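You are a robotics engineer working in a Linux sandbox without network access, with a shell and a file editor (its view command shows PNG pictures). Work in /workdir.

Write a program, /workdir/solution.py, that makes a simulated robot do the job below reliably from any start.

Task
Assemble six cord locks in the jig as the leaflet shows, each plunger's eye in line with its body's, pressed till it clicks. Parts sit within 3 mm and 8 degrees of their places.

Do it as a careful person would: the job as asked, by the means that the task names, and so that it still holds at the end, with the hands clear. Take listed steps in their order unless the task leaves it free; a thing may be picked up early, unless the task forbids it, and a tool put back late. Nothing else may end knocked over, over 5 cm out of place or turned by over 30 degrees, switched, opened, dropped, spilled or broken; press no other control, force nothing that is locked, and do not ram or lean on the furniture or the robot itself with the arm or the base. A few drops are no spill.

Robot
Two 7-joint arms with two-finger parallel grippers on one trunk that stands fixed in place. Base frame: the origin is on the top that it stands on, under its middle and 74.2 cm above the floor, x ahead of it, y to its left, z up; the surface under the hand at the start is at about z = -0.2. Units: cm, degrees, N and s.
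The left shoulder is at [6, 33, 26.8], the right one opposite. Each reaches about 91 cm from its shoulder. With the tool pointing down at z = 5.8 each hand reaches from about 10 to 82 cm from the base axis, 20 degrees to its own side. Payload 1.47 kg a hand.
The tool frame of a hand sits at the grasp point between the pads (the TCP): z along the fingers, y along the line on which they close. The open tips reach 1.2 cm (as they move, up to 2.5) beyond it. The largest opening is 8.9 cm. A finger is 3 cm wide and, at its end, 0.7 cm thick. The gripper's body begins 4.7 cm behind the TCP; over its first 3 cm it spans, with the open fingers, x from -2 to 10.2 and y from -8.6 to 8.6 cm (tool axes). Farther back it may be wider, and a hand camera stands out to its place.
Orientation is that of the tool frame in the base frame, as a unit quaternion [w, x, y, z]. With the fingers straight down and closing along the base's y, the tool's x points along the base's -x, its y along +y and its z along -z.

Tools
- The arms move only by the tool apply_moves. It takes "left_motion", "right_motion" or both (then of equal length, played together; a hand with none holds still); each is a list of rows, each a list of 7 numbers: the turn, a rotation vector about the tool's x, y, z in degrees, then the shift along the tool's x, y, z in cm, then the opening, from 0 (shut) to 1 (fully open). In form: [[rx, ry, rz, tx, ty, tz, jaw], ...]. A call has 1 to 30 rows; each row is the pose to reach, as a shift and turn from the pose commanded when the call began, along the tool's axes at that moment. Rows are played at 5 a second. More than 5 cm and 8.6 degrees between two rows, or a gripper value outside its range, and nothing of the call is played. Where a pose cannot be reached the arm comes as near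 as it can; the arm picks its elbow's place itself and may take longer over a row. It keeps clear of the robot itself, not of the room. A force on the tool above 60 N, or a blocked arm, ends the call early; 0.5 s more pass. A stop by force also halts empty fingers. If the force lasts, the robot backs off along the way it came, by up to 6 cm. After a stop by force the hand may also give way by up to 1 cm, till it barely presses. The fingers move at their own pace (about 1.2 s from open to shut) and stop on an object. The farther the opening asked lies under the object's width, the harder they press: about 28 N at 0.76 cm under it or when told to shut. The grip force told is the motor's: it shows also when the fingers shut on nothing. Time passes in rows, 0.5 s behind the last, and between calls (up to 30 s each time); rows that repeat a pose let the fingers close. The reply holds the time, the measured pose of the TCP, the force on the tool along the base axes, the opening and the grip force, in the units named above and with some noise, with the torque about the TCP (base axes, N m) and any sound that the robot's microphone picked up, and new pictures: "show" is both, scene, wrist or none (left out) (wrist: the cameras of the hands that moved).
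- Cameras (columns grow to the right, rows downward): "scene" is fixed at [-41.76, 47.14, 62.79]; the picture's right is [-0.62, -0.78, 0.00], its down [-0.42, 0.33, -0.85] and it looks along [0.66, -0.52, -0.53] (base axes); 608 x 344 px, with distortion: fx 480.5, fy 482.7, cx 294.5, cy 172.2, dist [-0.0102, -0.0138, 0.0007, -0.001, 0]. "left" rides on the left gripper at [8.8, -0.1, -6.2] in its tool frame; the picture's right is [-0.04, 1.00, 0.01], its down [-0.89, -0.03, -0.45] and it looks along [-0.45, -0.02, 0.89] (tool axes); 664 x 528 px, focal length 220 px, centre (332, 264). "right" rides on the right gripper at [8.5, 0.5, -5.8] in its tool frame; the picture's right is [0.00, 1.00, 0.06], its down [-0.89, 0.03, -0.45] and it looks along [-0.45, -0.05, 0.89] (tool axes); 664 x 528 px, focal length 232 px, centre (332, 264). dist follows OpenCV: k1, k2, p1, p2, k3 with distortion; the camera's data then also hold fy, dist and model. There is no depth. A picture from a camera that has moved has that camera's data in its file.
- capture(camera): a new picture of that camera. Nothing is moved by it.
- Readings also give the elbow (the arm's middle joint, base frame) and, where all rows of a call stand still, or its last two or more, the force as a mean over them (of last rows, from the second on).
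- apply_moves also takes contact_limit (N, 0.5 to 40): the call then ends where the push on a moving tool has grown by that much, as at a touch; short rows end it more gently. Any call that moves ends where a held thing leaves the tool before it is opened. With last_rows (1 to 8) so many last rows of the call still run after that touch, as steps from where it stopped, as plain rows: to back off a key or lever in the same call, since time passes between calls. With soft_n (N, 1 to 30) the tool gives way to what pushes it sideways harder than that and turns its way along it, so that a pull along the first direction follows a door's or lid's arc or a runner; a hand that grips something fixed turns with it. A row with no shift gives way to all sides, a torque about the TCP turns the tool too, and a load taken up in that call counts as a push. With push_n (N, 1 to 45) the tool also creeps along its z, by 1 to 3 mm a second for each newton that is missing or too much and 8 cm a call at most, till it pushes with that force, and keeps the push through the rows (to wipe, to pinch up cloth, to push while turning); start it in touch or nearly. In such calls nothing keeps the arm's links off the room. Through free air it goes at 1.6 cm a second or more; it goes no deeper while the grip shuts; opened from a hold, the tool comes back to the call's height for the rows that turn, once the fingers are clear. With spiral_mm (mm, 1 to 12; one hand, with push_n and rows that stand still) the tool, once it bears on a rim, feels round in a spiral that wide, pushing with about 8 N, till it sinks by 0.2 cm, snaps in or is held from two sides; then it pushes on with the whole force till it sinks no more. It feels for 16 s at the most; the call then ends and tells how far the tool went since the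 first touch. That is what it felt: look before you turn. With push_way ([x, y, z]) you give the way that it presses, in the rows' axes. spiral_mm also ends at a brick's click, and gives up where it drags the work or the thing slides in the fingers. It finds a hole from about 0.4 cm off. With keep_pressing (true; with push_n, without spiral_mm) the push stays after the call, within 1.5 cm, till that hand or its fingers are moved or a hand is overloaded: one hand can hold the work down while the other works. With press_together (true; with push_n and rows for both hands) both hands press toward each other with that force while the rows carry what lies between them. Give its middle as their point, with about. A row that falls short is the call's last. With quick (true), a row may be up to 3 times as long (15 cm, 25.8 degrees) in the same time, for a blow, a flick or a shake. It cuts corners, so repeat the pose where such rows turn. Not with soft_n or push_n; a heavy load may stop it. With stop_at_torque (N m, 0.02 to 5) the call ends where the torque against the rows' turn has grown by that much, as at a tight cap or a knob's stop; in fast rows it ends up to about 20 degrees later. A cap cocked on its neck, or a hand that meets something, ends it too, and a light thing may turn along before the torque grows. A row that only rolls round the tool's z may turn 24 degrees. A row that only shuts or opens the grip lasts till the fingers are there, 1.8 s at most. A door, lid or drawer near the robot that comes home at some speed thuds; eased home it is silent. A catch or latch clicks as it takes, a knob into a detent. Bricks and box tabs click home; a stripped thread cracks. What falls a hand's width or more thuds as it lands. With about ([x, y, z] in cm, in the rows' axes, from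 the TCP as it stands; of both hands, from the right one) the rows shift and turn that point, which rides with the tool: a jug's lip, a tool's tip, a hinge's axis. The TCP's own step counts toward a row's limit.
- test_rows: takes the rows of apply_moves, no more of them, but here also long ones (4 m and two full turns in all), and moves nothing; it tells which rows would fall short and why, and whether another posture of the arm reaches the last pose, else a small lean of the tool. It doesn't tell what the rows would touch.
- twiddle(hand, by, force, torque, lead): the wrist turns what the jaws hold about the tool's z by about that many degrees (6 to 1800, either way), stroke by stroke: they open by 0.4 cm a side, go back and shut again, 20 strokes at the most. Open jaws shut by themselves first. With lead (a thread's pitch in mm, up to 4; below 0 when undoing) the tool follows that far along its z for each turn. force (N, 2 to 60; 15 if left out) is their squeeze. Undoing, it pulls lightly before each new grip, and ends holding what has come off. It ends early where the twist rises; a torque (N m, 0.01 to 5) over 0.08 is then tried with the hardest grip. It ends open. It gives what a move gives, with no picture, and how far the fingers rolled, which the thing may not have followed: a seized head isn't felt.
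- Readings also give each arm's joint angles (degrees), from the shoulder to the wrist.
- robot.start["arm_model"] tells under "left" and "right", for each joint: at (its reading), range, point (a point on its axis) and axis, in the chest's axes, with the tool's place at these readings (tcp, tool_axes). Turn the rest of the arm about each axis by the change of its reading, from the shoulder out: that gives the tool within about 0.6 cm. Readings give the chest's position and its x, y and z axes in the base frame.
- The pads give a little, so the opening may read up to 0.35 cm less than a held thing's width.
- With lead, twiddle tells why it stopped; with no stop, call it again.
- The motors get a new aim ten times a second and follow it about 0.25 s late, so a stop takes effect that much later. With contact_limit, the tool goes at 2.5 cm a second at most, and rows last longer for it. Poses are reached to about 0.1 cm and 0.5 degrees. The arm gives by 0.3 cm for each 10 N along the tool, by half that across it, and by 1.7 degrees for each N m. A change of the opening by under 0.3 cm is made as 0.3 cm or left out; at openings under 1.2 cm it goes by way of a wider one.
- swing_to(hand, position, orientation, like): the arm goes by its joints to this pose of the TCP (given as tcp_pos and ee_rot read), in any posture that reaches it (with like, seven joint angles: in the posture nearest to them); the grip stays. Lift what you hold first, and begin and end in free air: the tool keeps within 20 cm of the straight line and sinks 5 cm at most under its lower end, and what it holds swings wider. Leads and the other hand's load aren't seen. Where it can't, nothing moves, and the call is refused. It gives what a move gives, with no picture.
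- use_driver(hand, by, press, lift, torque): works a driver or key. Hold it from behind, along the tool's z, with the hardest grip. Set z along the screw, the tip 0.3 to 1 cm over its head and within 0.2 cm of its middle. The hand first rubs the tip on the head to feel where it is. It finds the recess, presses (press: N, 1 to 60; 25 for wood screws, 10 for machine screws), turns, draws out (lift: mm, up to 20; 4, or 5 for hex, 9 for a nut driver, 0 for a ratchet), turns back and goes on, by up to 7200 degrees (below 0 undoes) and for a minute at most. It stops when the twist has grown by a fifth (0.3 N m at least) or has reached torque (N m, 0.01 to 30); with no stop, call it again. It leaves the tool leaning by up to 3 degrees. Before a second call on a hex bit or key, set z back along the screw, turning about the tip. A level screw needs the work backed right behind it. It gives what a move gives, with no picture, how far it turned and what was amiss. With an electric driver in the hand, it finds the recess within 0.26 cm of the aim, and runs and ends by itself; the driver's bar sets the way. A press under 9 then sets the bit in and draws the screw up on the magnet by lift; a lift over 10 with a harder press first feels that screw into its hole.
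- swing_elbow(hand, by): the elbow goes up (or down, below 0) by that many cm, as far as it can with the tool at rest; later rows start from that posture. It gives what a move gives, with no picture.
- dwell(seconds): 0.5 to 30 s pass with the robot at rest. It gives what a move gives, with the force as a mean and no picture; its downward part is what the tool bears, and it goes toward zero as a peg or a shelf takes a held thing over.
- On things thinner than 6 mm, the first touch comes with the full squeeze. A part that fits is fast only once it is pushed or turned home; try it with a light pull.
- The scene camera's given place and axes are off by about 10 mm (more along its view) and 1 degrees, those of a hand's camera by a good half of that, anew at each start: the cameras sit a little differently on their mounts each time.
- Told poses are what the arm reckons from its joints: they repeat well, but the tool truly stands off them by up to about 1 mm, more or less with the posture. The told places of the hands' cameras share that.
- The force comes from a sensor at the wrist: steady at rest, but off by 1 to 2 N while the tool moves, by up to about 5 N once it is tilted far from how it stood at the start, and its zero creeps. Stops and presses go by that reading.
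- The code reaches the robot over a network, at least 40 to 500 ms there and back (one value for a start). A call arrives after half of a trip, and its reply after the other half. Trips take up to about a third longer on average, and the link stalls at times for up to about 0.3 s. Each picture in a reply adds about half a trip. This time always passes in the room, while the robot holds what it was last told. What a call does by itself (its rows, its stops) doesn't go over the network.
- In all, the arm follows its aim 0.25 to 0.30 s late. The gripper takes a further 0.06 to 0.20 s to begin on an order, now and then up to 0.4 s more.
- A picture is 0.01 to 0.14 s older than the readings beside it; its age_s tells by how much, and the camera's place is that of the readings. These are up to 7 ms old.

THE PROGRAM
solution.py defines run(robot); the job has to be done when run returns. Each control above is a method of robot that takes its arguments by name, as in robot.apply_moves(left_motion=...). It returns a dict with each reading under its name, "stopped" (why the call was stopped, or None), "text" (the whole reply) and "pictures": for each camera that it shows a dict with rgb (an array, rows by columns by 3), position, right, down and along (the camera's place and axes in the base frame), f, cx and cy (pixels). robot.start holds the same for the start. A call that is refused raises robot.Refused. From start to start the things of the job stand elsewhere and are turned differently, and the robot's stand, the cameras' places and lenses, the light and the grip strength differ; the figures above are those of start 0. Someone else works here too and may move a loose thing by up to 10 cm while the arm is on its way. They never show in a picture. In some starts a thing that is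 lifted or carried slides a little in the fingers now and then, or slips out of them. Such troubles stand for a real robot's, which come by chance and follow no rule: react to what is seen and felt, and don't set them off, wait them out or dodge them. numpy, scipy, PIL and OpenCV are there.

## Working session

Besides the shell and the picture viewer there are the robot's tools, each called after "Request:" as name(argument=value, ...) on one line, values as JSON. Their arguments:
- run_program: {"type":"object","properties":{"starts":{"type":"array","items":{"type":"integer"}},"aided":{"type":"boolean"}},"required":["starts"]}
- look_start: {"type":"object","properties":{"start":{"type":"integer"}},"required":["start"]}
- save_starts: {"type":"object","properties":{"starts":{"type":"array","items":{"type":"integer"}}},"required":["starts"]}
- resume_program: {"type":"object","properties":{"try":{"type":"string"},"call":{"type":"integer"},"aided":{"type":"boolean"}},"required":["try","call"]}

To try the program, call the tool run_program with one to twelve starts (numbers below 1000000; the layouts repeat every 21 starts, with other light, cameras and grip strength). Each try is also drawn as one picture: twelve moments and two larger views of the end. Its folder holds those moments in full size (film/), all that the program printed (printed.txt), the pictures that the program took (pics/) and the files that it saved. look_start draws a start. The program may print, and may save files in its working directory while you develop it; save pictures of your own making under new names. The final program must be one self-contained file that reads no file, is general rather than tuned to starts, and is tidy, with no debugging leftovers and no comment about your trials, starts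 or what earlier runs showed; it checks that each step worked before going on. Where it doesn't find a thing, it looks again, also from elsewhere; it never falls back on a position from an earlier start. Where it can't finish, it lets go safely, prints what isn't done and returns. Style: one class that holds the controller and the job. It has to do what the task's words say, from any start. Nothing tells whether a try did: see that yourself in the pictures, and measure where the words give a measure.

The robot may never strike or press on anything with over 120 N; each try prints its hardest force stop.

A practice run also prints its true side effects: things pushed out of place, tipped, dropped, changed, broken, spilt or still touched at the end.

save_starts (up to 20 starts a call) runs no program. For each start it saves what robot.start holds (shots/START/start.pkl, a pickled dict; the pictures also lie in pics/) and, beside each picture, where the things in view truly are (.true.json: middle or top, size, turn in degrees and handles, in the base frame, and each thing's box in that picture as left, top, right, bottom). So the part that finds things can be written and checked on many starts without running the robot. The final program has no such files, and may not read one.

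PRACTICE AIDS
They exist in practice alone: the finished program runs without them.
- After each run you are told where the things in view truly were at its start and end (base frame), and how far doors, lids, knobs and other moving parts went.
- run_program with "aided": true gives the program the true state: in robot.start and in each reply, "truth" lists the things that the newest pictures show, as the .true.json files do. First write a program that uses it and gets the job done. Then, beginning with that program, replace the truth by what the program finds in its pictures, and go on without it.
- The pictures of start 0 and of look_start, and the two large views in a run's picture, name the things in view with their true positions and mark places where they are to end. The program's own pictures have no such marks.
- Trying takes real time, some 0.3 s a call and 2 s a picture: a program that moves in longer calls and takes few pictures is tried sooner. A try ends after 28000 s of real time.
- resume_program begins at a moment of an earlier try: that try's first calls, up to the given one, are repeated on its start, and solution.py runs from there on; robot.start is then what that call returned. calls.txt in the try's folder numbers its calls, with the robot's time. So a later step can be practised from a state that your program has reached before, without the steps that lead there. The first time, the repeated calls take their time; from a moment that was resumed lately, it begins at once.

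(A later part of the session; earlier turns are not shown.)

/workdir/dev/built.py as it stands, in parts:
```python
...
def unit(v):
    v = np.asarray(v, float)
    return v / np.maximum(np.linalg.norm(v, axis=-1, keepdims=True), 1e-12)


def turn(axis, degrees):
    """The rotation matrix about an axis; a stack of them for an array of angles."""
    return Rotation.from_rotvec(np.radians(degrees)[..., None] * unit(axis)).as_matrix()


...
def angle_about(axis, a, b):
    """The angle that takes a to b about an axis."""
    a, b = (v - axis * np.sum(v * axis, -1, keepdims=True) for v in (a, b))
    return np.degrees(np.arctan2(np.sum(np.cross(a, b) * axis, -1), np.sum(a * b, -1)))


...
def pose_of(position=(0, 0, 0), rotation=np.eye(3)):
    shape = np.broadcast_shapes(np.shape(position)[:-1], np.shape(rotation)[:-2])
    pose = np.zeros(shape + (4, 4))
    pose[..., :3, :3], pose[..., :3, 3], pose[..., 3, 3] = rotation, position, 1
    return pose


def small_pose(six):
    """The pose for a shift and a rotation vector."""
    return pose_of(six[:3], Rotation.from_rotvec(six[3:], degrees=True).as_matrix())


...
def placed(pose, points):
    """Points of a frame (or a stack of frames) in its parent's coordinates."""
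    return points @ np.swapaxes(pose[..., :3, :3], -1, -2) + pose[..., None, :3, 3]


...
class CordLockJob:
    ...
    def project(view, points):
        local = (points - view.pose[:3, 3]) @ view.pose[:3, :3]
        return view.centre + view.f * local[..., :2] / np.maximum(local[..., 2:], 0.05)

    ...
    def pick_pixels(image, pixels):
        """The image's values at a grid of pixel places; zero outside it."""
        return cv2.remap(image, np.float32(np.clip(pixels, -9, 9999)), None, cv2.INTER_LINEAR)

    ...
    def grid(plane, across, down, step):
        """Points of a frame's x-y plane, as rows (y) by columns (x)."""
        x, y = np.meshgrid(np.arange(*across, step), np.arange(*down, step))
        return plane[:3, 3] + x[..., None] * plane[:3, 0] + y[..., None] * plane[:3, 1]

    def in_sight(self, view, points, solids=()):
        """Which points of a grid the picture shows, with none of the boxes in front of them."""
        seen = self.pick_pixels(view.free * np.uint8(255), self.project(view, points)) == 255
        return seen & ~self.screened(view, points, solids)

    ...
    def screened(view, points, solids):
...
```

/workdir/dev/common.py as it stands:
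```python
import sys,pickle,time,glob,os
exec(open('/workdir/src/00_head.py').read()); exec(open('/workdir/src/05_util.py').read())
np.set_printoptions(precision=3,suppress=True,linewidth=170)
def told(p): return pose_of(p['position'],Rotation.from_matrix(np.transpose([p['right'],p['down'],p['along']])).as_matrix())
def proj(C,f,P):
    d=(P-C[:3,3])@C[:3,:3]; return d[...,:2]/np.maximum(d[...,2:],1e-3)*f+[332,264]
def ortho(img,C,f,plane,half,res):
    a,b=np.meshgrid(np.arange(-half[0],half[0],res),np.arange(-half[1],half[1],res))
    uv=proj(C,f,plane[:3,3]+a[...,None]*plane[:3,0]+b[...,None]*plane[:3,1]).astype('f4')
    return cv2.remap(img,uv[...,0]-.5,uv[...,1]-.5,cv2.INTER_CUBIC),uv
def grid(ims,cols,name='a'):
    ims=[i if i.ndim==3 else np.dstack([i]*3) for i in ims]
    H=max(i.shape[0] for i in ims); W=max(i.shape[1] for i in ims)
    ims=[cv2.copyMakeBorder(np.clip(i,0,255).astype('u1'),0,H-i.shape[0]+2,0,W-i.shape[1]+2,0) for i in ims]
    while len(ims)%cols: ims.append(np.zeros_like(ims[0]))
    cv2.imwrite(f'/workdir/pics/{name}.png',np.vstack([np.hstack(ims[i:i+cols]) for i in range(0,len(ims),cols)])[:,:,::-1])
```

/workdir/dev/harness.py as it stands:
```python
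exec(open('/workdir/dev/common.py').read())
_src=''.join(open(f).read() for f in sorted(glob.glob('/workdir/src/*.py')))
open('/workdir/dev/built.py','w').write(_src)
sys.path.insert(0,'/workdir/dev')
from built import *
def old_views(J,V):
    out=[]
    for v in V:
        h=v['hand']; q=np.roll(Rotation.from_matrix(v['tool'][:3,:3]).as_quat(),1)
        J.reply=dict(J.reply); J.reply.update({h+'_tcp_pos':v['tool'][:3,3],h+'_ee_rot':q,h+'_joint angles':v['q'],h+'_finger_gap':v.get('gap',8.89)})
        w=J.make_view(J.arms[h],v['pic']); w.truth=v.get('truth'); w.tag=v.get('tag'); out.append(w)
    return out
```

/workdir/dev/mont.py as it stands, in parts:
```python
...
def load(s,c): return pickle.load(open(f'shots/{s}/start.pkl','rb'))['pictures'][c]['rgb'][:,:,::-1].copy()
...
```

View /workdir/pics/a.png

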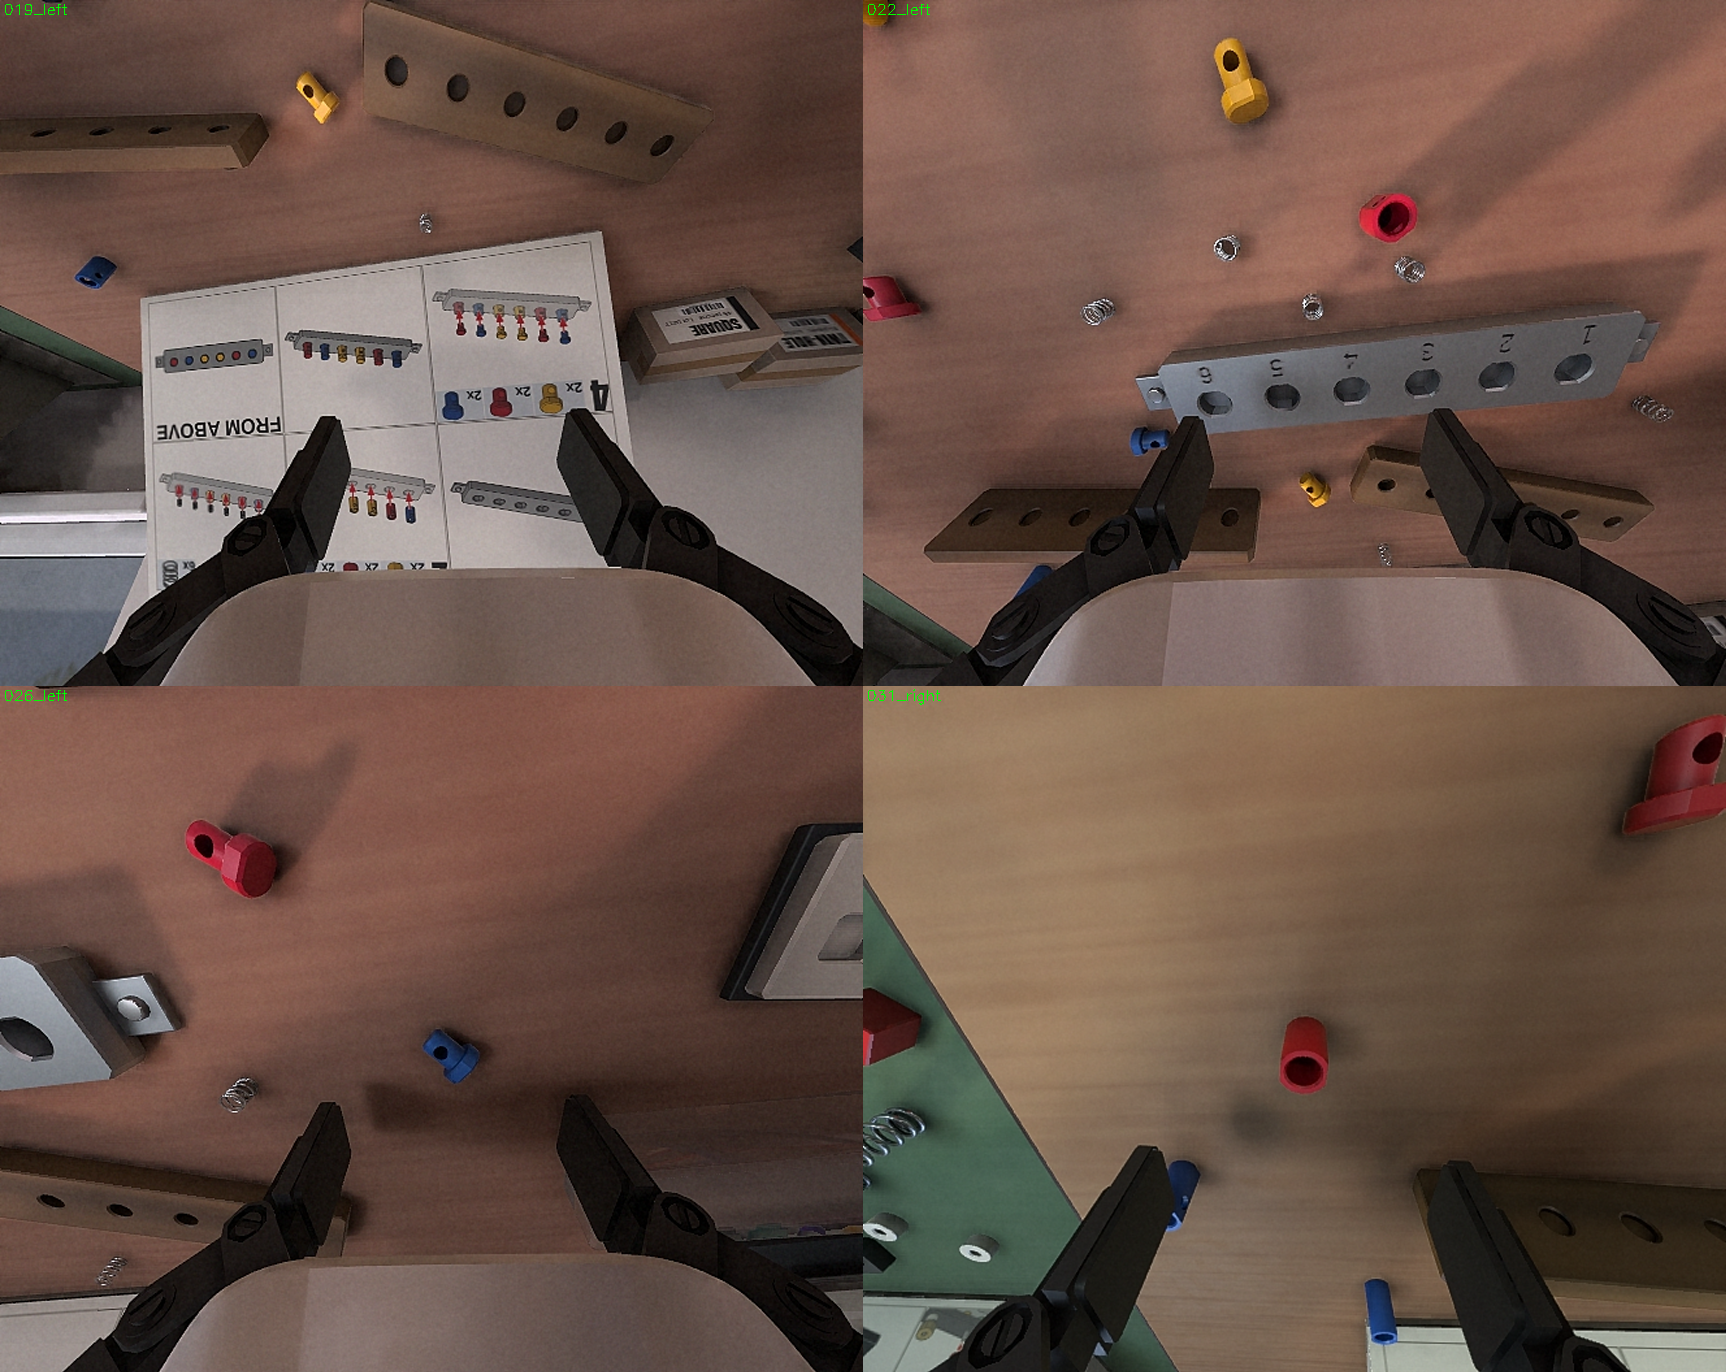

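```bash
cd /workdir && cat > src/07_shapes.py <<'E'


def ring(radius, flat=np.inf, count=40):
    """The outline of a circle with two flats."""
    angles = (np.arange(count) + 0.5) * 2 * np.pi / count
    return np.c_[radius * np.cos(angles), np.clip(radius * np.sin(angles), -flat, flat)]


def plate(length, width, cut):
    """The outline of a rectangle with its corners cut."""
    a, b = length / 2, width / 2
    half = np.array([(a, cut - b), (a, b - cut), (a - cut, b), (cut - a, b), (-a, b - cut)])
    half = np.concatenate([np.linspace(p, q, int(np.linalg.norm(q - p) / 0.4) + 1, endpoint=False)
                           for p, q in zip(half, half[1:])])
    return np.r_[half, -half]


def level(outline, height):
    return np.c_[outline, np.full(len(outline), height)]


def eyes(radius, flat, size, height):
    """The two mouths of a hole that crosses a barrel along y."""
    x, z = ring(size, count=20).T
    y = np.minimum(np.sqrt(radius ** 2 - x ** 2), flat)
    return [np.c_[x, side * y, z + height] for side in (1, -1)]


def make_shape(prisms, holes=()):
    """A thing made of convex prisms (outline, foot, top), with the rims of its holes."""
    shape = Record(hulls=[], faces=[], holes=list(holes))
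    loops = list(holes)
    for outline, foot, top in prisms:
        sides = unit(np.roll(outline, -1, 0) - outline) @ [[0, -1], [1, 0]]
        shape.faces.append((np.r_[level(sides, 0), [Z, -Z]],
                            np.r_[np.sum(sides * outline, 1), top, -foot]))
        loops += [level(outline, foot), level(outline, top)]
        shape.hulls.append(np.concatenate(loops[-2:]))
    shape.points = np.concatenate([(loop + np.roll(loop, 1, 0)) / 2 for loop in loops])
    shape.tangents = np.concatenate([loop - np.roll(loop, 1, 0) for loop in loops])
    return shape


def visible_edges(shape, eye):
    """Points and tangents of the edges and flanks that are seen from a place in the shape's frame."""
    points, tangents = [shape.points], [shape.tangents]
    for hull in shape.hulls:
        foot, top = np.split(hull, 2)
        bearing = angle_about(Z, -eye, foot - eye)
        if np.ptp(bearing) < 170:
            count = int((top[0, 2] - foot[0, 2]) / 0.14)
            for i in (bearing.argmin(), bearing.argmax()):
                points.append(np.linspace(foot[i], top[i], count + 2)[1:-1])
                tangents.append(np.tile(0.14 * Z, (count, 1)))
    points, tangents = np.concatenate(points), np.concatenate(tangents)
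    seen = np.ones(len(points), bool)
    for normals, offsets in shape.faces:
        rates = (eye - points) @ normals.T + 1e-9
        shares = (offsets - 0.02 - points @ normals.T) / rates
        seen &= np.where(rates < 0, shares, 0).max(1).clip(0) > np.where(rates > 0, shares, 1).min(1)
    return points[seen], tangents[seen]
E
cat > src/45_fit.py <<'E'

    # ------------------------------------------------- fitting shapes to edges

    def find_edges(self, view, shape, pose, scale, reach, solids=()):
        """Where the picture has the shape's edges: their points, pixels, normals and contrast."""
        points, tangents = visible_edges(shape, (view.pose[:3, 3] - pose[:3, 3]) @ pose[:3, :3] / scale)
        world = placed(pose, points * scale)
        pixels = self.project(view, world)
        along = self.project(view, placed(pose, (points + tangents) * scale)) - pixels
        normals = unit(along) @ [[0, 1], [-1, 0]]
        steps = np.arange(-reach - 2, reach + 2.1, 0.5)
        places = pixels[:, None] + steps[:, None] * normals[:, None]
        profile = np.mean([self.pick_pixels(view.rgb, places + share * along[:, None])
                           for share in (-0.33, 0, 0.33)], axis=0)
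        slope = ndimage.gaussian_filter1d(profile, 1.3, axis=1, order=1, mode="nearest")
        slope = np.linalg.norm(slope - 0.5 * slope.mean(2, keepdims=True), axis=2)
        peaks = (slope == ndimage.maximum_filter1d(slope, 3)) & (np.abs(steps) <= reach)
        best = np.argmax(peaks * slope / (1 + (steps / reach) ** 2), 1).clip(1)
        before, at, after = (slope[np.arange(len(best)), best + k] for k in (-1, 0, 1))
        shift = steps[best] + 0.25 * (after - before) / np.maximum(2 * at - before - after, 1e-6)
        contrast = np.where(peaks.any(1), at ** 2 / (at ** 2 + 1.5 ** 2), 0)
        seen = (self.pick_pixels(view.free, places[:, [1, -2]]).all(1)
                & ~self.screened(view, world, solids))
        return Record(points=points[seen], normals=normals[seen], contrast=contrast[seen],
                      pixels=(pixels + np.clip(shift, -reach, reach)[:, None] * normals)[seen])

    def fit(self, shape, pose, scale, views, spread, reaches=(4, 3, 2, 2), solids=()):
        """Move a shape onto its edges in the pictures; return pose, scale and how well it fits.

        The spread tells how far it may shift and turn along the base axes, and change its size.
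        """
        spread = np.array(spread, float)
        free, change = np.flatnonzero(spread), np.zeros(7)
        middle = placed(pose, shape.points * scale).mean(0)

        def moved(by):
            return pose_of(middle) @ small_pose(by[:6]) @ pose_of(-middle) @ pose, scale + by[6]

        def misses(by):
            trial, size = moved(by)
            return np.concatenate([
                np.sum((self.project(view, placed(trial, e.points * size)) - e.pixels) * e.normals, 1)
                for view, e in zip(views, edges)])

        for reach in reaches:
            edges = [self.find_edges(view, shape, *moved(change), reach, solids) for view in views]
            contrast = np.concatenate([e.contrast for e in edges])
            miss = misses(change)
            slopes = np.transpose([(misses(change + step) - miss) * 1e4 for step in 1e-4 * np.eye(7)[free]])
            for tolerance in (reach / 2, reach / 4, reach / 4):
                weight = np.sqrt(contrast / (tolerance ** 2 + miss ** 2))
                step = np.linalg.lstsq(np.r_[slopes * weight[:, None], np.diag(1 / spread[free])],
                                       np.r_[miss * weight, change[free] / spread[free]], rcond=None)[0]
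                change[free] -= step
                miss = miss - slopes @ step
        return *moved(change), np.sum(contrast * np.exp(-(miss / 0.8) ** 2)) / (len(miss) + 10)
E
cat > dev/meas.py <<'E'
exec(open('/workdir/dev/harness.py').read())
def overlay(J,v,shape,pose,scale,half=30,zoom=6,gain=1.3,edges=False):
    c=J.project(v,placed(pose,shape.points*scale).mean(0))
    x,y=np.meshgrid(*[np.arange(-half,half,1/zoom)]*2)
    im=np.clip(cv2.remap(v.rgb,np.float32(x+c[0]),np.float32(y+c[1]),cv2.INTER_CUBIC)*gain,0,255).astype('u1')
    p,_=visible_edges(shape,(v.pose[:3,3]-pose[:3,3])@pose[:3,:3]/scale)
    for q in (J.project(v,placed(pose,p*scale))-c+half)*zoom: cv2.circle(im,tuple(np.int32(np.round(np.clip(q,-1e4,1e4)))),1,(0,255,0),-1)
    return im
def free_fit(J,maker,params,poses,viewsets,scale=1.,iters=(3,2,2,1.5,1.5),spread=(1,1,0,0,0,10,0),name=''):
    """alternate pose fits and shape-parameter fits"""
    params=np.array(params,float)
    for reach in iters:
        sh=maker(*params)
        poses=[J.fit(sh,p,scale,vs,spread,(reach,))[0] for p,vs in zip(poses,viewsets)]
        A=[];b=[];w=[]
        shs=[maker(*(params+d)) for d in 1e-3*np.eye(len(params))]
        for p,vs in zip(poses,viewsets):
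            for v in vs:
                e=J.find_edges(v,sh,p,scale,reach)
                if not len(e.points): continue
                eye=(v.pose[:3,3]-p[:3,3])@p[:3,:3]/scale
                f=lambda P: np.sum((J.project(v,placed(p,P*scale))-e.pixels)*e.normals,1)
                m=f(e.points); cols=[]
                for s2 in shs:
                    P2,_=visible_edges(s2,eye); d=np.linalg.norm(e.points[:,None]-P2,axis=2); k=d.argmin(1)
                    cols.append(np.where(d.min(1)<0.01,(f(P2[k])-m)*1e3,0))
                A.append(np.transpose(cols)); b.append(m); w.append(e.contrast)
        A=np.concatenate(A);b=np.concatenate(b);w=np.concatenate(w)
        for _ in range(4):
            ww=np.sqrt(w/(0.25+b**2)); st=np.linalg.lstsq(np.r_[A*ww[:,None],np.eye(len(params))*5],np.r_[b*ww,0*params],rcond=None)[0]; params-=st; b=b-A@st
    print(name,params,'med',np.median(np.abs(b)))
    return params,poses
E
cat > dev/t8.py <<'E'
exec(open('/workdir/dev/meas.py').read())
def jig(L,W,cut,off,pitch,r,fl,h):
    return make_shape([(plate(L,W,cut)-[0,off],-h,0)],[level(ring(r,fl)+[(i-2.5)*pitch,0],0) for i in range(6)])
ims=[]
for s,z,a,b in ((0,1.30,(135,378),(1062,299)),(9,1.18,(263,484),(1270,292))):
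    J,L=pickle.load(open(f'dev/J{s}.pkl','rb'))
    w=lambda p: np.array([25+6-p[1]*.02,8+16-p[0]*.02,z]); a,b=w(a),w(b); k=np.linalg.norm(b-a)/5/3.72
    pose=pose_of((a+b)/2,turn(Z,angle_about(Z,X,b-a)))
    vs=[v for v in J.views if v.tag!='leaf']
    t=time.time()
    pr,ps=free_fit(J,jig,np.array([23.4,4.85,.38,.38,3.72,.98,.9,1.5])*k,[pose],[vs],spread=(1,1,1,0,0,10,0))
    print(ps[0][:3,3],angle_about(Z,X,ps[0][:3,0]),pr/pr[4]*4,time.time()-t)
    sh=jig(*pr)
    for v in vs:
        p,_,q=J.fit(sh,ps[0],1,[v],(1,1,1,0,0,10,0)); print(v.arm.hand[0],v.tag,p[:3,3]-ps[0][:3,3],round(q,2),end=' | ')
    ims+=[overlay(J,vs[i],sh,ps[0],1,60,5) for i in (6,10,27)]
grid(ims,3)
E
python3 dev/t8.py
```

```text
 [23.471  4.816  0.347  0.395  3.733  0.98   0.889  1.596] med 0.16610572945530638
[24.238 12.04   1.269] -85.12378777309891 [25.149  5.161  0.372  0.423  4.     1.05   0.953  1.71 ] 8.20060396194458
l spin [-0.021  0.009  0.013] 0.69 | l spin [-0.014  0.002 -0.027] 0.66 | l spin [-0.009  0.014 -0.007] 0.73 | l spin [-0.004 -0.01  -0.025] 0.79 | l spin [ 0.007  0.004 -0.013] 0.87 | l spin [ 0.011 -0.014 -0.007] 0.87 | l tilt [-0.01   0.024 -0.036] 0.83 | l tilt [-0.006  0.026 -0.028] 0.85 | l tilt [-0.015 -0.009 -0.019] 0.65 | l tilt [ 0.001  0.006 -0.003] 0.86 | l tilt [-0.016 -0.002  0.019] 0.65 | l roll [-0.011 -0.009 -0.002] 0.59 | l roll [-0.001 -0.005 -0.015] 0.73 | l shift [0.    0.001 0.018] 0.86 | l shift [-0.004 -0.001 -0.016] 0.9 | l shift [-0.004  0.017 -0.037] 0.85 | r spin [ 0.002 -0.012  0.002] 0.74 | r spin [ 0.011 -0.02  -0.002] 0.75 | r spin [ 0.006 -0.006 -0.016] 0.88 | r spin [ 0.003 -0.007 -0.003] 0.87 | r spin [ 0.01  -0.027 -0.001] 0.86 | r spin [-0.007 -0.004  0.012] 0.81 | r tilt [-0.008  0.026 -0.021] 0.86 | r tilt [ 0.014 -0.004 -0.007] 0.73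 | r tilt [-0.014  0.001 -0.006] 0.89 | r tilt [ 0.006  0.002 -0.008] 0.86 | r tilt [-0.007 -0.025  0.04 ] 0.71 | r roll [-0.022 -0.006  0.028] 0.63 | r roll [0.001 0.023 0.006] 0.76 | r shift [ 0.003 -0.025  0.018] 0.81 | r shift [-0.003  0.005  0.007] 0.87 | r shift [ 0.01  -0.003 -0.005] 0.84 |  [25.802  5.312  0.388  0.435  4.102  1.07   0.969  1.685] med 0.25846044769766574
[23.244  8.685  1.168] -79.33603595641883 [25.159  5.179  0.378  0.424  4.     1.043  0.945  1.643] 8.822280883789062
l spin [ 0.014 -0.011  0.01 ] 0.72 | l spin [-0.013 -0.009 -0.01 ] 0.71 | l spin [-0.003 -0.006  0.01 ] 0.8 | l spin [ 0.009 -0.005 -0.005] 0.74 | l spin [ 0.002 -0.007  0.021] 0.78 | l spin [ 0.018 -0.013  0.008] 0.79 | l tilt [-0.007  0.014  0.013] 0.83 | l tilt [-0.011 -0.009 -0.004] 0.85 | l tilt [ 0.015  0.012 -0.001] 0.74 | l tilt [-0.012  0.016 -0.004] 0.85 | l tilt [ 0.006 -0.003  0.019] 0.71 | l roll [ 0.009 -0.006 -0.004] 0.7 | l roll [0.016 0.003 0.003] 0.68 | l shift [-0.011 -0.016  0.007] 0.8 | l shift [-0.008  0.013 -0.014] 0.85 | l shift [-0.007  0.002 -0.009] 0.85 | r spin [-0.023 -0.001 -0.003] 0.66 | r spin [-0.005 -0.011 -0.033] 0.66 | r spin [-0.008 -0.007 -0.039] 0.79 | r spin [ 0.009  0.019 -0.021] 0.73 | r spin [ 0.001  0.001 -0.004] 0.72 | r spin [ 0.015 -0.008 -0.011] 0.71 | r tilt [-0.007  0.018  0.011] 0.81 | r tilt [-0.01   0.009  0.013] 0.7 | r tilt [-0.021 -0.021 -0.026] 0.69 | r tilt [ 0.021 -0.012 -0.02 ] 0.79 | r tilt [ 0.007 -0.014  0.034] 0.63 | r roll [-0.007 -0.002  0.004] 0.67 | r roll [ 0.04   0.004 -0.029] 0.66 | r shift [ 0.004  0.012 -0.019] 0.83 | r shift [-0.    -0.005 -0.015] 0.84 | r shift [-0.01   0.036  0.001] 0.84 | 
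```

View /workdir/pics/a.png

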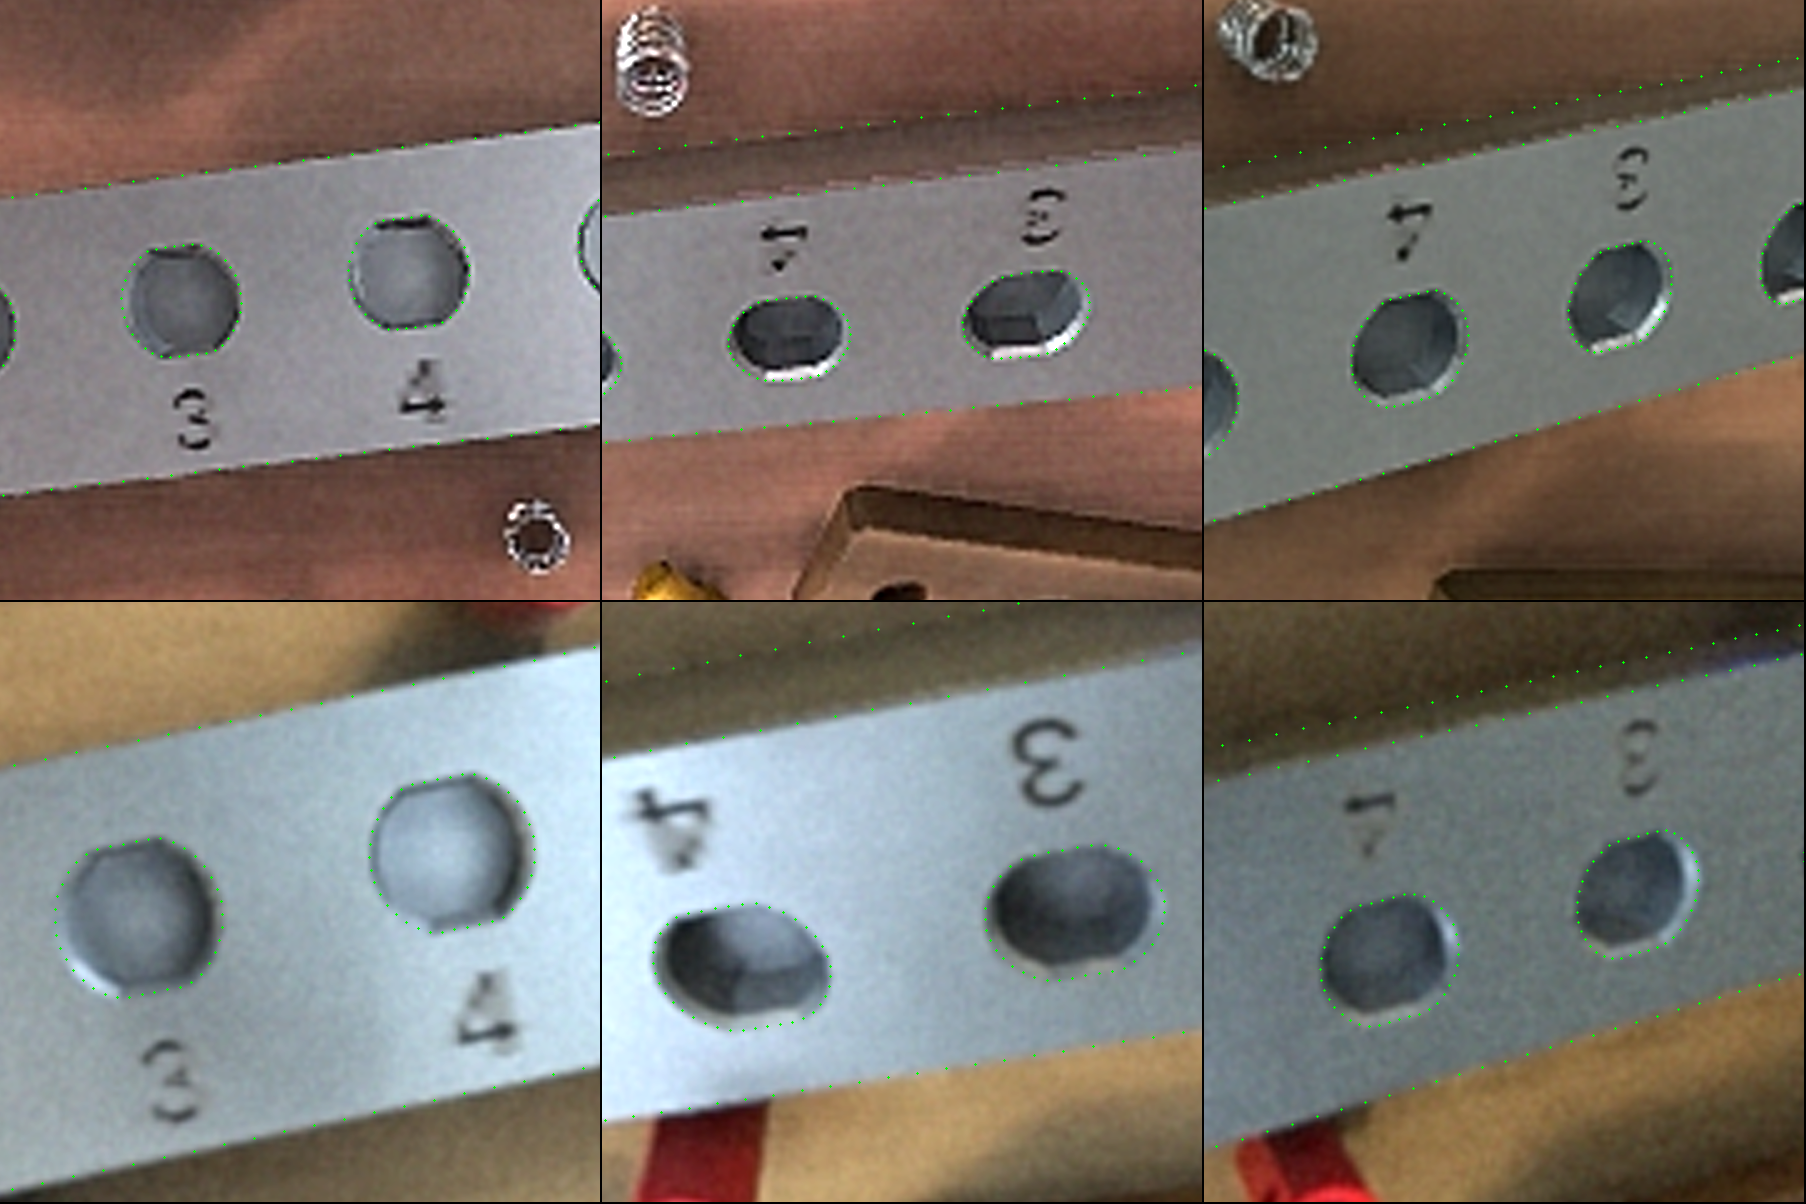

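```bash
cd /workdir && cat > dev/t8.py <<'E'
exec(open('/workdir/dev/meas.py').read())
def body(r,fl,h,bore,es,eh): return make_shape([(ring(r,fl),0,h)],[level(ring(bore,count=28),h)]+eyes(r,fl,es,eh))
def plunger(r,fl,h,hs,rs,es,eh): return make_shape([(ring(rs,count=28),0,hs),(ring(r,fl),hs,h)],eyes(rs,9,es,eh))
ims=[]
for s,tz,k in ((0,-.204,.9824),(9,-.451,1.0795)):
    J,L=pickle.load(open(f'dev/J{s}.pkl','rb'))
    T={(t['name'],tuple(t['centre'])):t for v in J.views for t in v.truth}
    def near(c): return sorted([v for v in J.views if v.tag!='leaf' and J.in_sight(v,np.array([[c]],float)+[[1,1,0],[-1,1,0],[1,-1,0],[-1,-1,0]]).all()],key=lambda v:np.linalg.norm(v.pose[:3,3]-c))[:14]
    ts=[t for t in T.values() if 'body' in t['name'] and np.linalg.norm(np.array(t['centre'])-[24,9,0])<17]
    ps=[pose_of([*t['centre'][:2],tz],turn(Z,t['yaw'])) for t in ts]; vs=[near(t['centre']) for t in ts]
    pr,ps=free_fit(J,body,[.85,.75,2.6,.6,.28,1.7],ps,vs,k)
    for t,p in zip(ts,ps): print(t['centre'],t['yaw'],p[:3,3],angle_about(Z,X,p[:3,0]))
    ims+=[overlay(J,v,body(*pr),ps[0],k,25,6) for v in vs[0][:12:2]]
    ts=[t for t in T.values() if 'plun' in t['name'] and np.linalg.norm(np.array(t['centre'])-[24,9,0])<19]
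    vs=[near(t['centre']) for t in ts]; ps=[]
    p0=[.85,.75,2.05,1.55,.52,.28,.55]
    for t,v in zip(ts,vs):
        c=[]
        for y in (0,180):
            R=turn(Z,t['yaw']+y+90)@turn(X,81); c.append(J.fit(plunger(*p0),pose_of(t['centre']-R[:,2]*k,R),k,v[:5],(1,1,1,3,3,10,0)))
        ps.append(max(c,key=lambda r:r[2])[0])
    pr,ps=free_fit(J,plunger,p0,ps,vs,k,spread=(1,1,1,5,5,10,0),iters=(3,2,2,2,2,1.5,1.5,1.5))
    for t,p in zip(ts,ps): print(t['centre'],t['yaw'],placed(p,np.array([[0,0,k*pr[2]/2]])),angle_about(Z,X,p[:3,2]),np.degrees(np.arccos(p[2,2])),p[2,0],(p[2,3]-tz)/k)
    ims+=[overlay(J,v,plunger(*pr),ps[0],k,25,6) for v in vs[0][:12:2]]
grid(ims,6)
E
python3 dev/t8.py
```

```text
 [0.833 0.74  2.554 0.573 0.303 1.847] med 0.30836226738125344
[16.0, 11.2, 1.1] 127.0 [15.976 11.157 -0.204] 127.29792923477056
 [0.85  0.733 1.93  1.559 0.493 0.381 0.61 ] med 0.9270161690447131
[28.2, -2.0, 0.4] 179.0 [[28.211 -2.093  0.395]] 3.116311372232562 74.38042102160219 0.16199307113122138 0.349739214027072
[11.3, 5.7, 0.4] 107.0 [[11.331  5.728  0.478]] -76.50953599327116 79.84267147880956 0.18956415801094417 0.5240022042045903
[33.0, 8.1, 0.4] 128.0 [[32.966  8.146  0.571]] -47.02157903514422 86.183972291714 -0.036656695775627426 0.7247322122325063
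 [0.834 0.755 2.574 0.563 0.287 1.869] med 0.3874554506094255
[17.4, 12.9, 1.0] -86.0 [17.404 12.881 -0.451] -86.44198056430571
[30.5, -5.5, 1.0] 14.0 [30.499 -5.499 -0.451] 13.771035775363794
[19.8, -6.1, 1.0] 48.0 [19.793 -6.144 -0.451] 48.37350900049538
[27.5, 5.5, 1.0] 156.0 [27.546  5.453 -0.451] 155.47687280581422
 [0.859 0.707 1.929 1.579 0.495 0.265 0.542] med 0.9207818119011087
[10.2, 4.0, 0.3] 170.0 [[10.106  3.985  0.26 ]] -5.121409347358758 77.28159757448266 0.21858641876612808 0.4460801689236779
[27.3, -8.5, 0.3] -67.0 [[27.389 -8.551  0.367]] 109.26232514838372 81.8492403926027 0.031657934458648826 0.6208158650922304
```

View /workdir/pics/a.png

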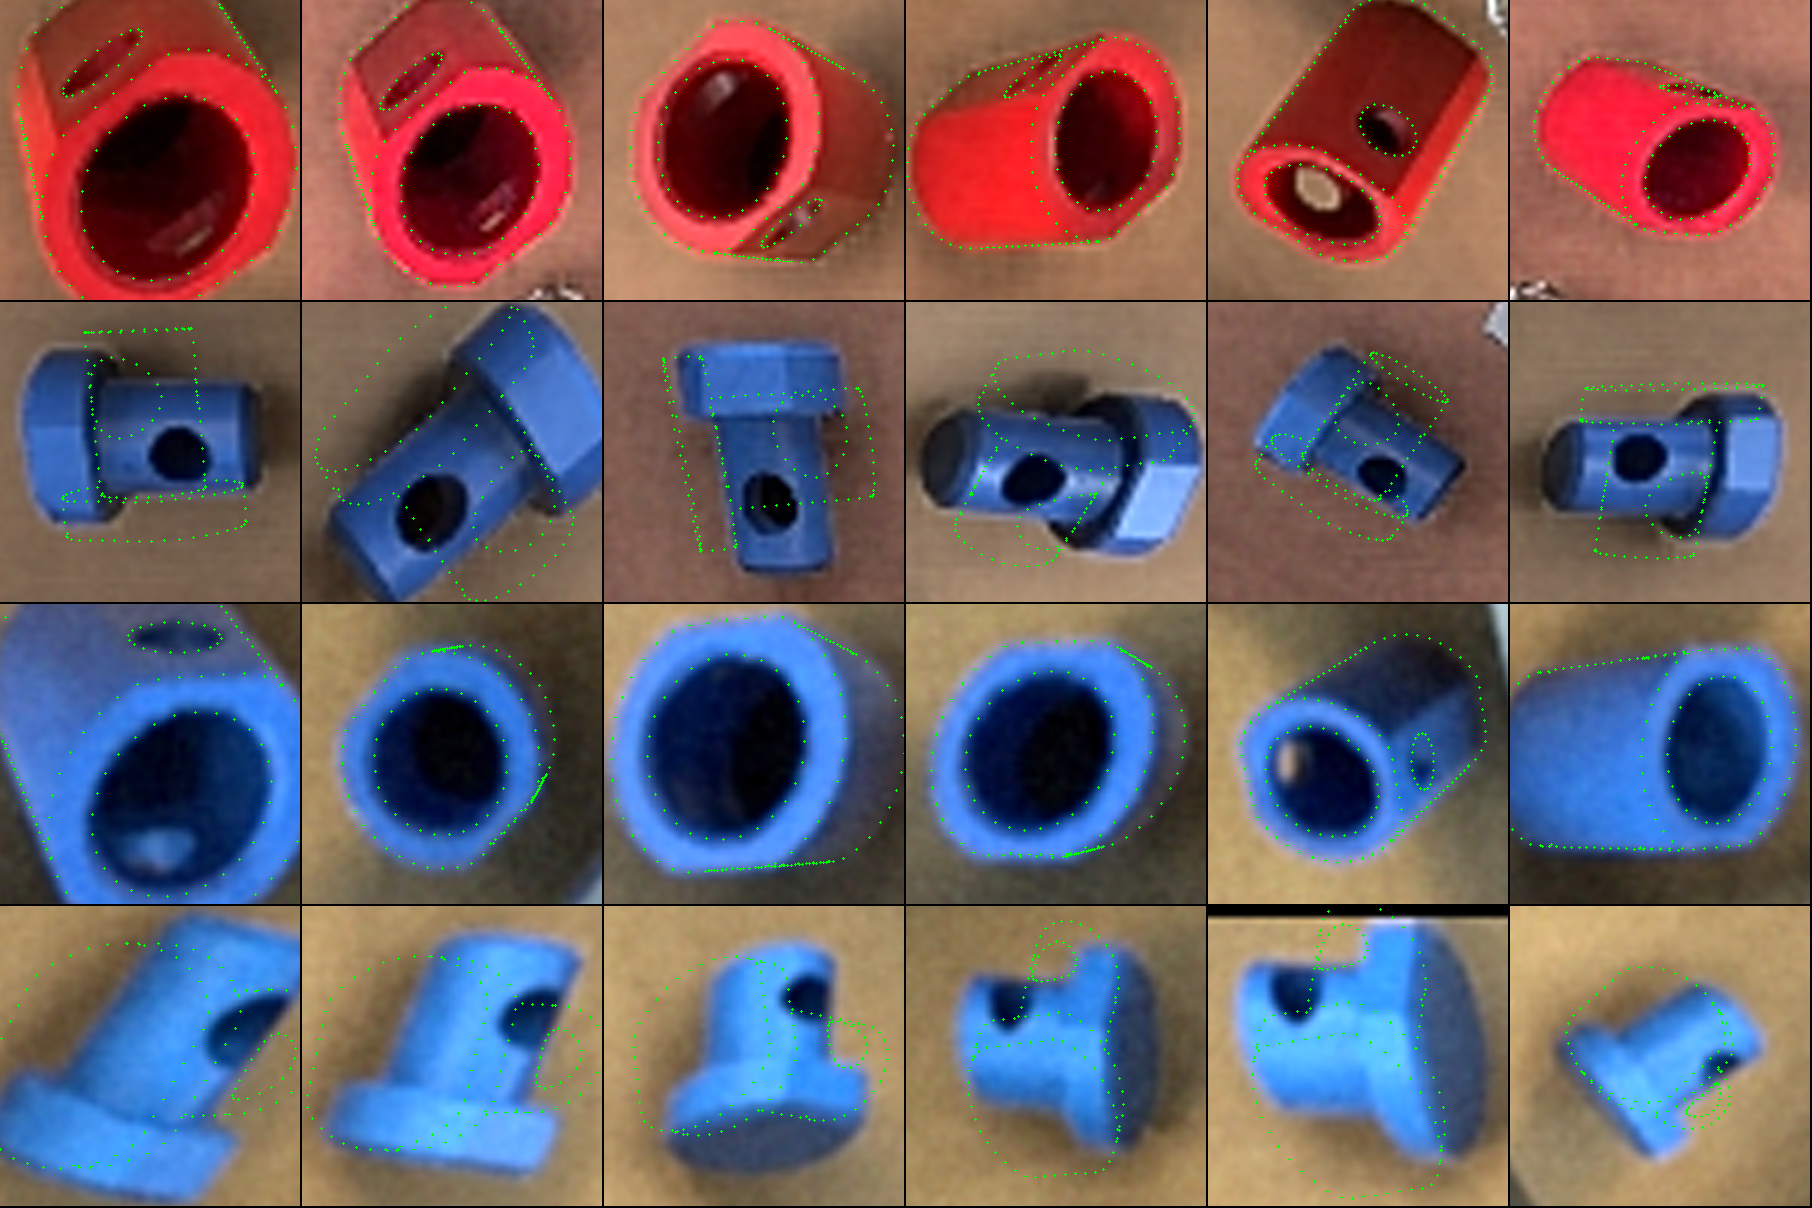

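```bash
cd /workdir && sed -i "s/t\['yaw'\]+y+90/t['yaw']+y/; s/^    ims+=\[overlay(J,v,body.*$//" dev/t8.py && python3 - <<'E'
s=open('/workdir/src/45_fit.py').read()
s=s.replace("contrast = np.where(peaks.any(1), at ** 2 / (at ** 2 + 1.5 ** 2), 0)","contrast = peaks.any(1) * at ** 2 / (at ** 2 + 1.5 ** 2)")
s=s.replace("""        seen = (self.pick_pixels(view.free, places[:, [1, -2]]).all(1)
                & ~self.screened(view, world, solids))""","""        seen = (self.pick_pixels(view.free, places[:, [1, -2]]).all(1)
                & (np.linalg.norm(along, axis=1) > 0.5) & ~self.screened(view, world, solids))""")
open('/workdir/src/45_fit.py','w').write(s)
s=open('/workdir/dev/t8.py').read()
s=s.replace("grid(ims,6)","""    ts=[t for t in T.values() if 'small' in t['name'] and np.linalg.norm(np.array(t['centre'])-[24,9,0])<15]
    sp=make_shape([(ring(.5),0,1.3)])
    for t in ts[:2]: ims+=[overlay(J,v,sp,pose_of([*t['centre'][:2],tz]),k,25,6) for v in near(t['centre'])[:12:2]]
grid(ims,6)""")
open('/workdir/dev/t8.py','w').write(s.replace("25,6)","25,5)"))
E
python3 dev/t8.py
```

```text
 [0.834 0.74  2.554 0.573 0.302 1.848] med 0.3043986814100129
[16.0, 11.2, 1.1] 127.0 [15.975 11.157 -0.204] 127.27373156769518
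 [0.817 0.702 1.965 1.451 0.526 0.281 0.663] med 0.35455047038291354
[28.2, -2.0, 0.4] 179.0 [[28.241 -1.962  0.466]] -91.12679212751407 82.57357765909242 0.00018545962827743354 0.5553655571999448
[11.3, 5.7, 0.4] 107.0 [[11.287  5.677  0.427]] 17.049535160990338 77.51486865955175 -0.003448992678162917 0.4297431353571833
[33.0, 8.1, 0.4] 128.0 [[33.001  8.034  0.469]] 38.56563232250852 79.22812374945775 -0.02870048499004605 0.5013622948527546
 [0.834 0.755 2.574 0.563 0.287 1.87 ] med 0.3864827004552521
[17.4, 12.9, 1.0] -86.0 [17.404 12.881 -0.451] -86.57878815138776
[30.5, -5.5, 1.0] 14.0 [30.499 -5.499 -0.451] 13.747637257538358
[19.8, -6.1, 1.0] 48.0 [19.793 -6.144 -0.451] 48.40507962427753
[27.5, 5.5, 1.0] 156.0 [27.546  5.453 -0.451] 155.54624365823489
 [0.811 0.703 1.975 1.417 0.516 0.252 0.651] med 0.4197167498704211
[10.2, 4.0, 0.3] 170.0 [[10.161  3.936  0.279]] 79.36819687958064 79.46129636327342 -0.03650749347128543 0.4954134442479198
[27.3, -8.5, 0.3] -67.0 [[27.283 -8.548  0.307]] 22.455355736328936 80.47028170185854 -0.023933351441505032 0.5390496362901224
```

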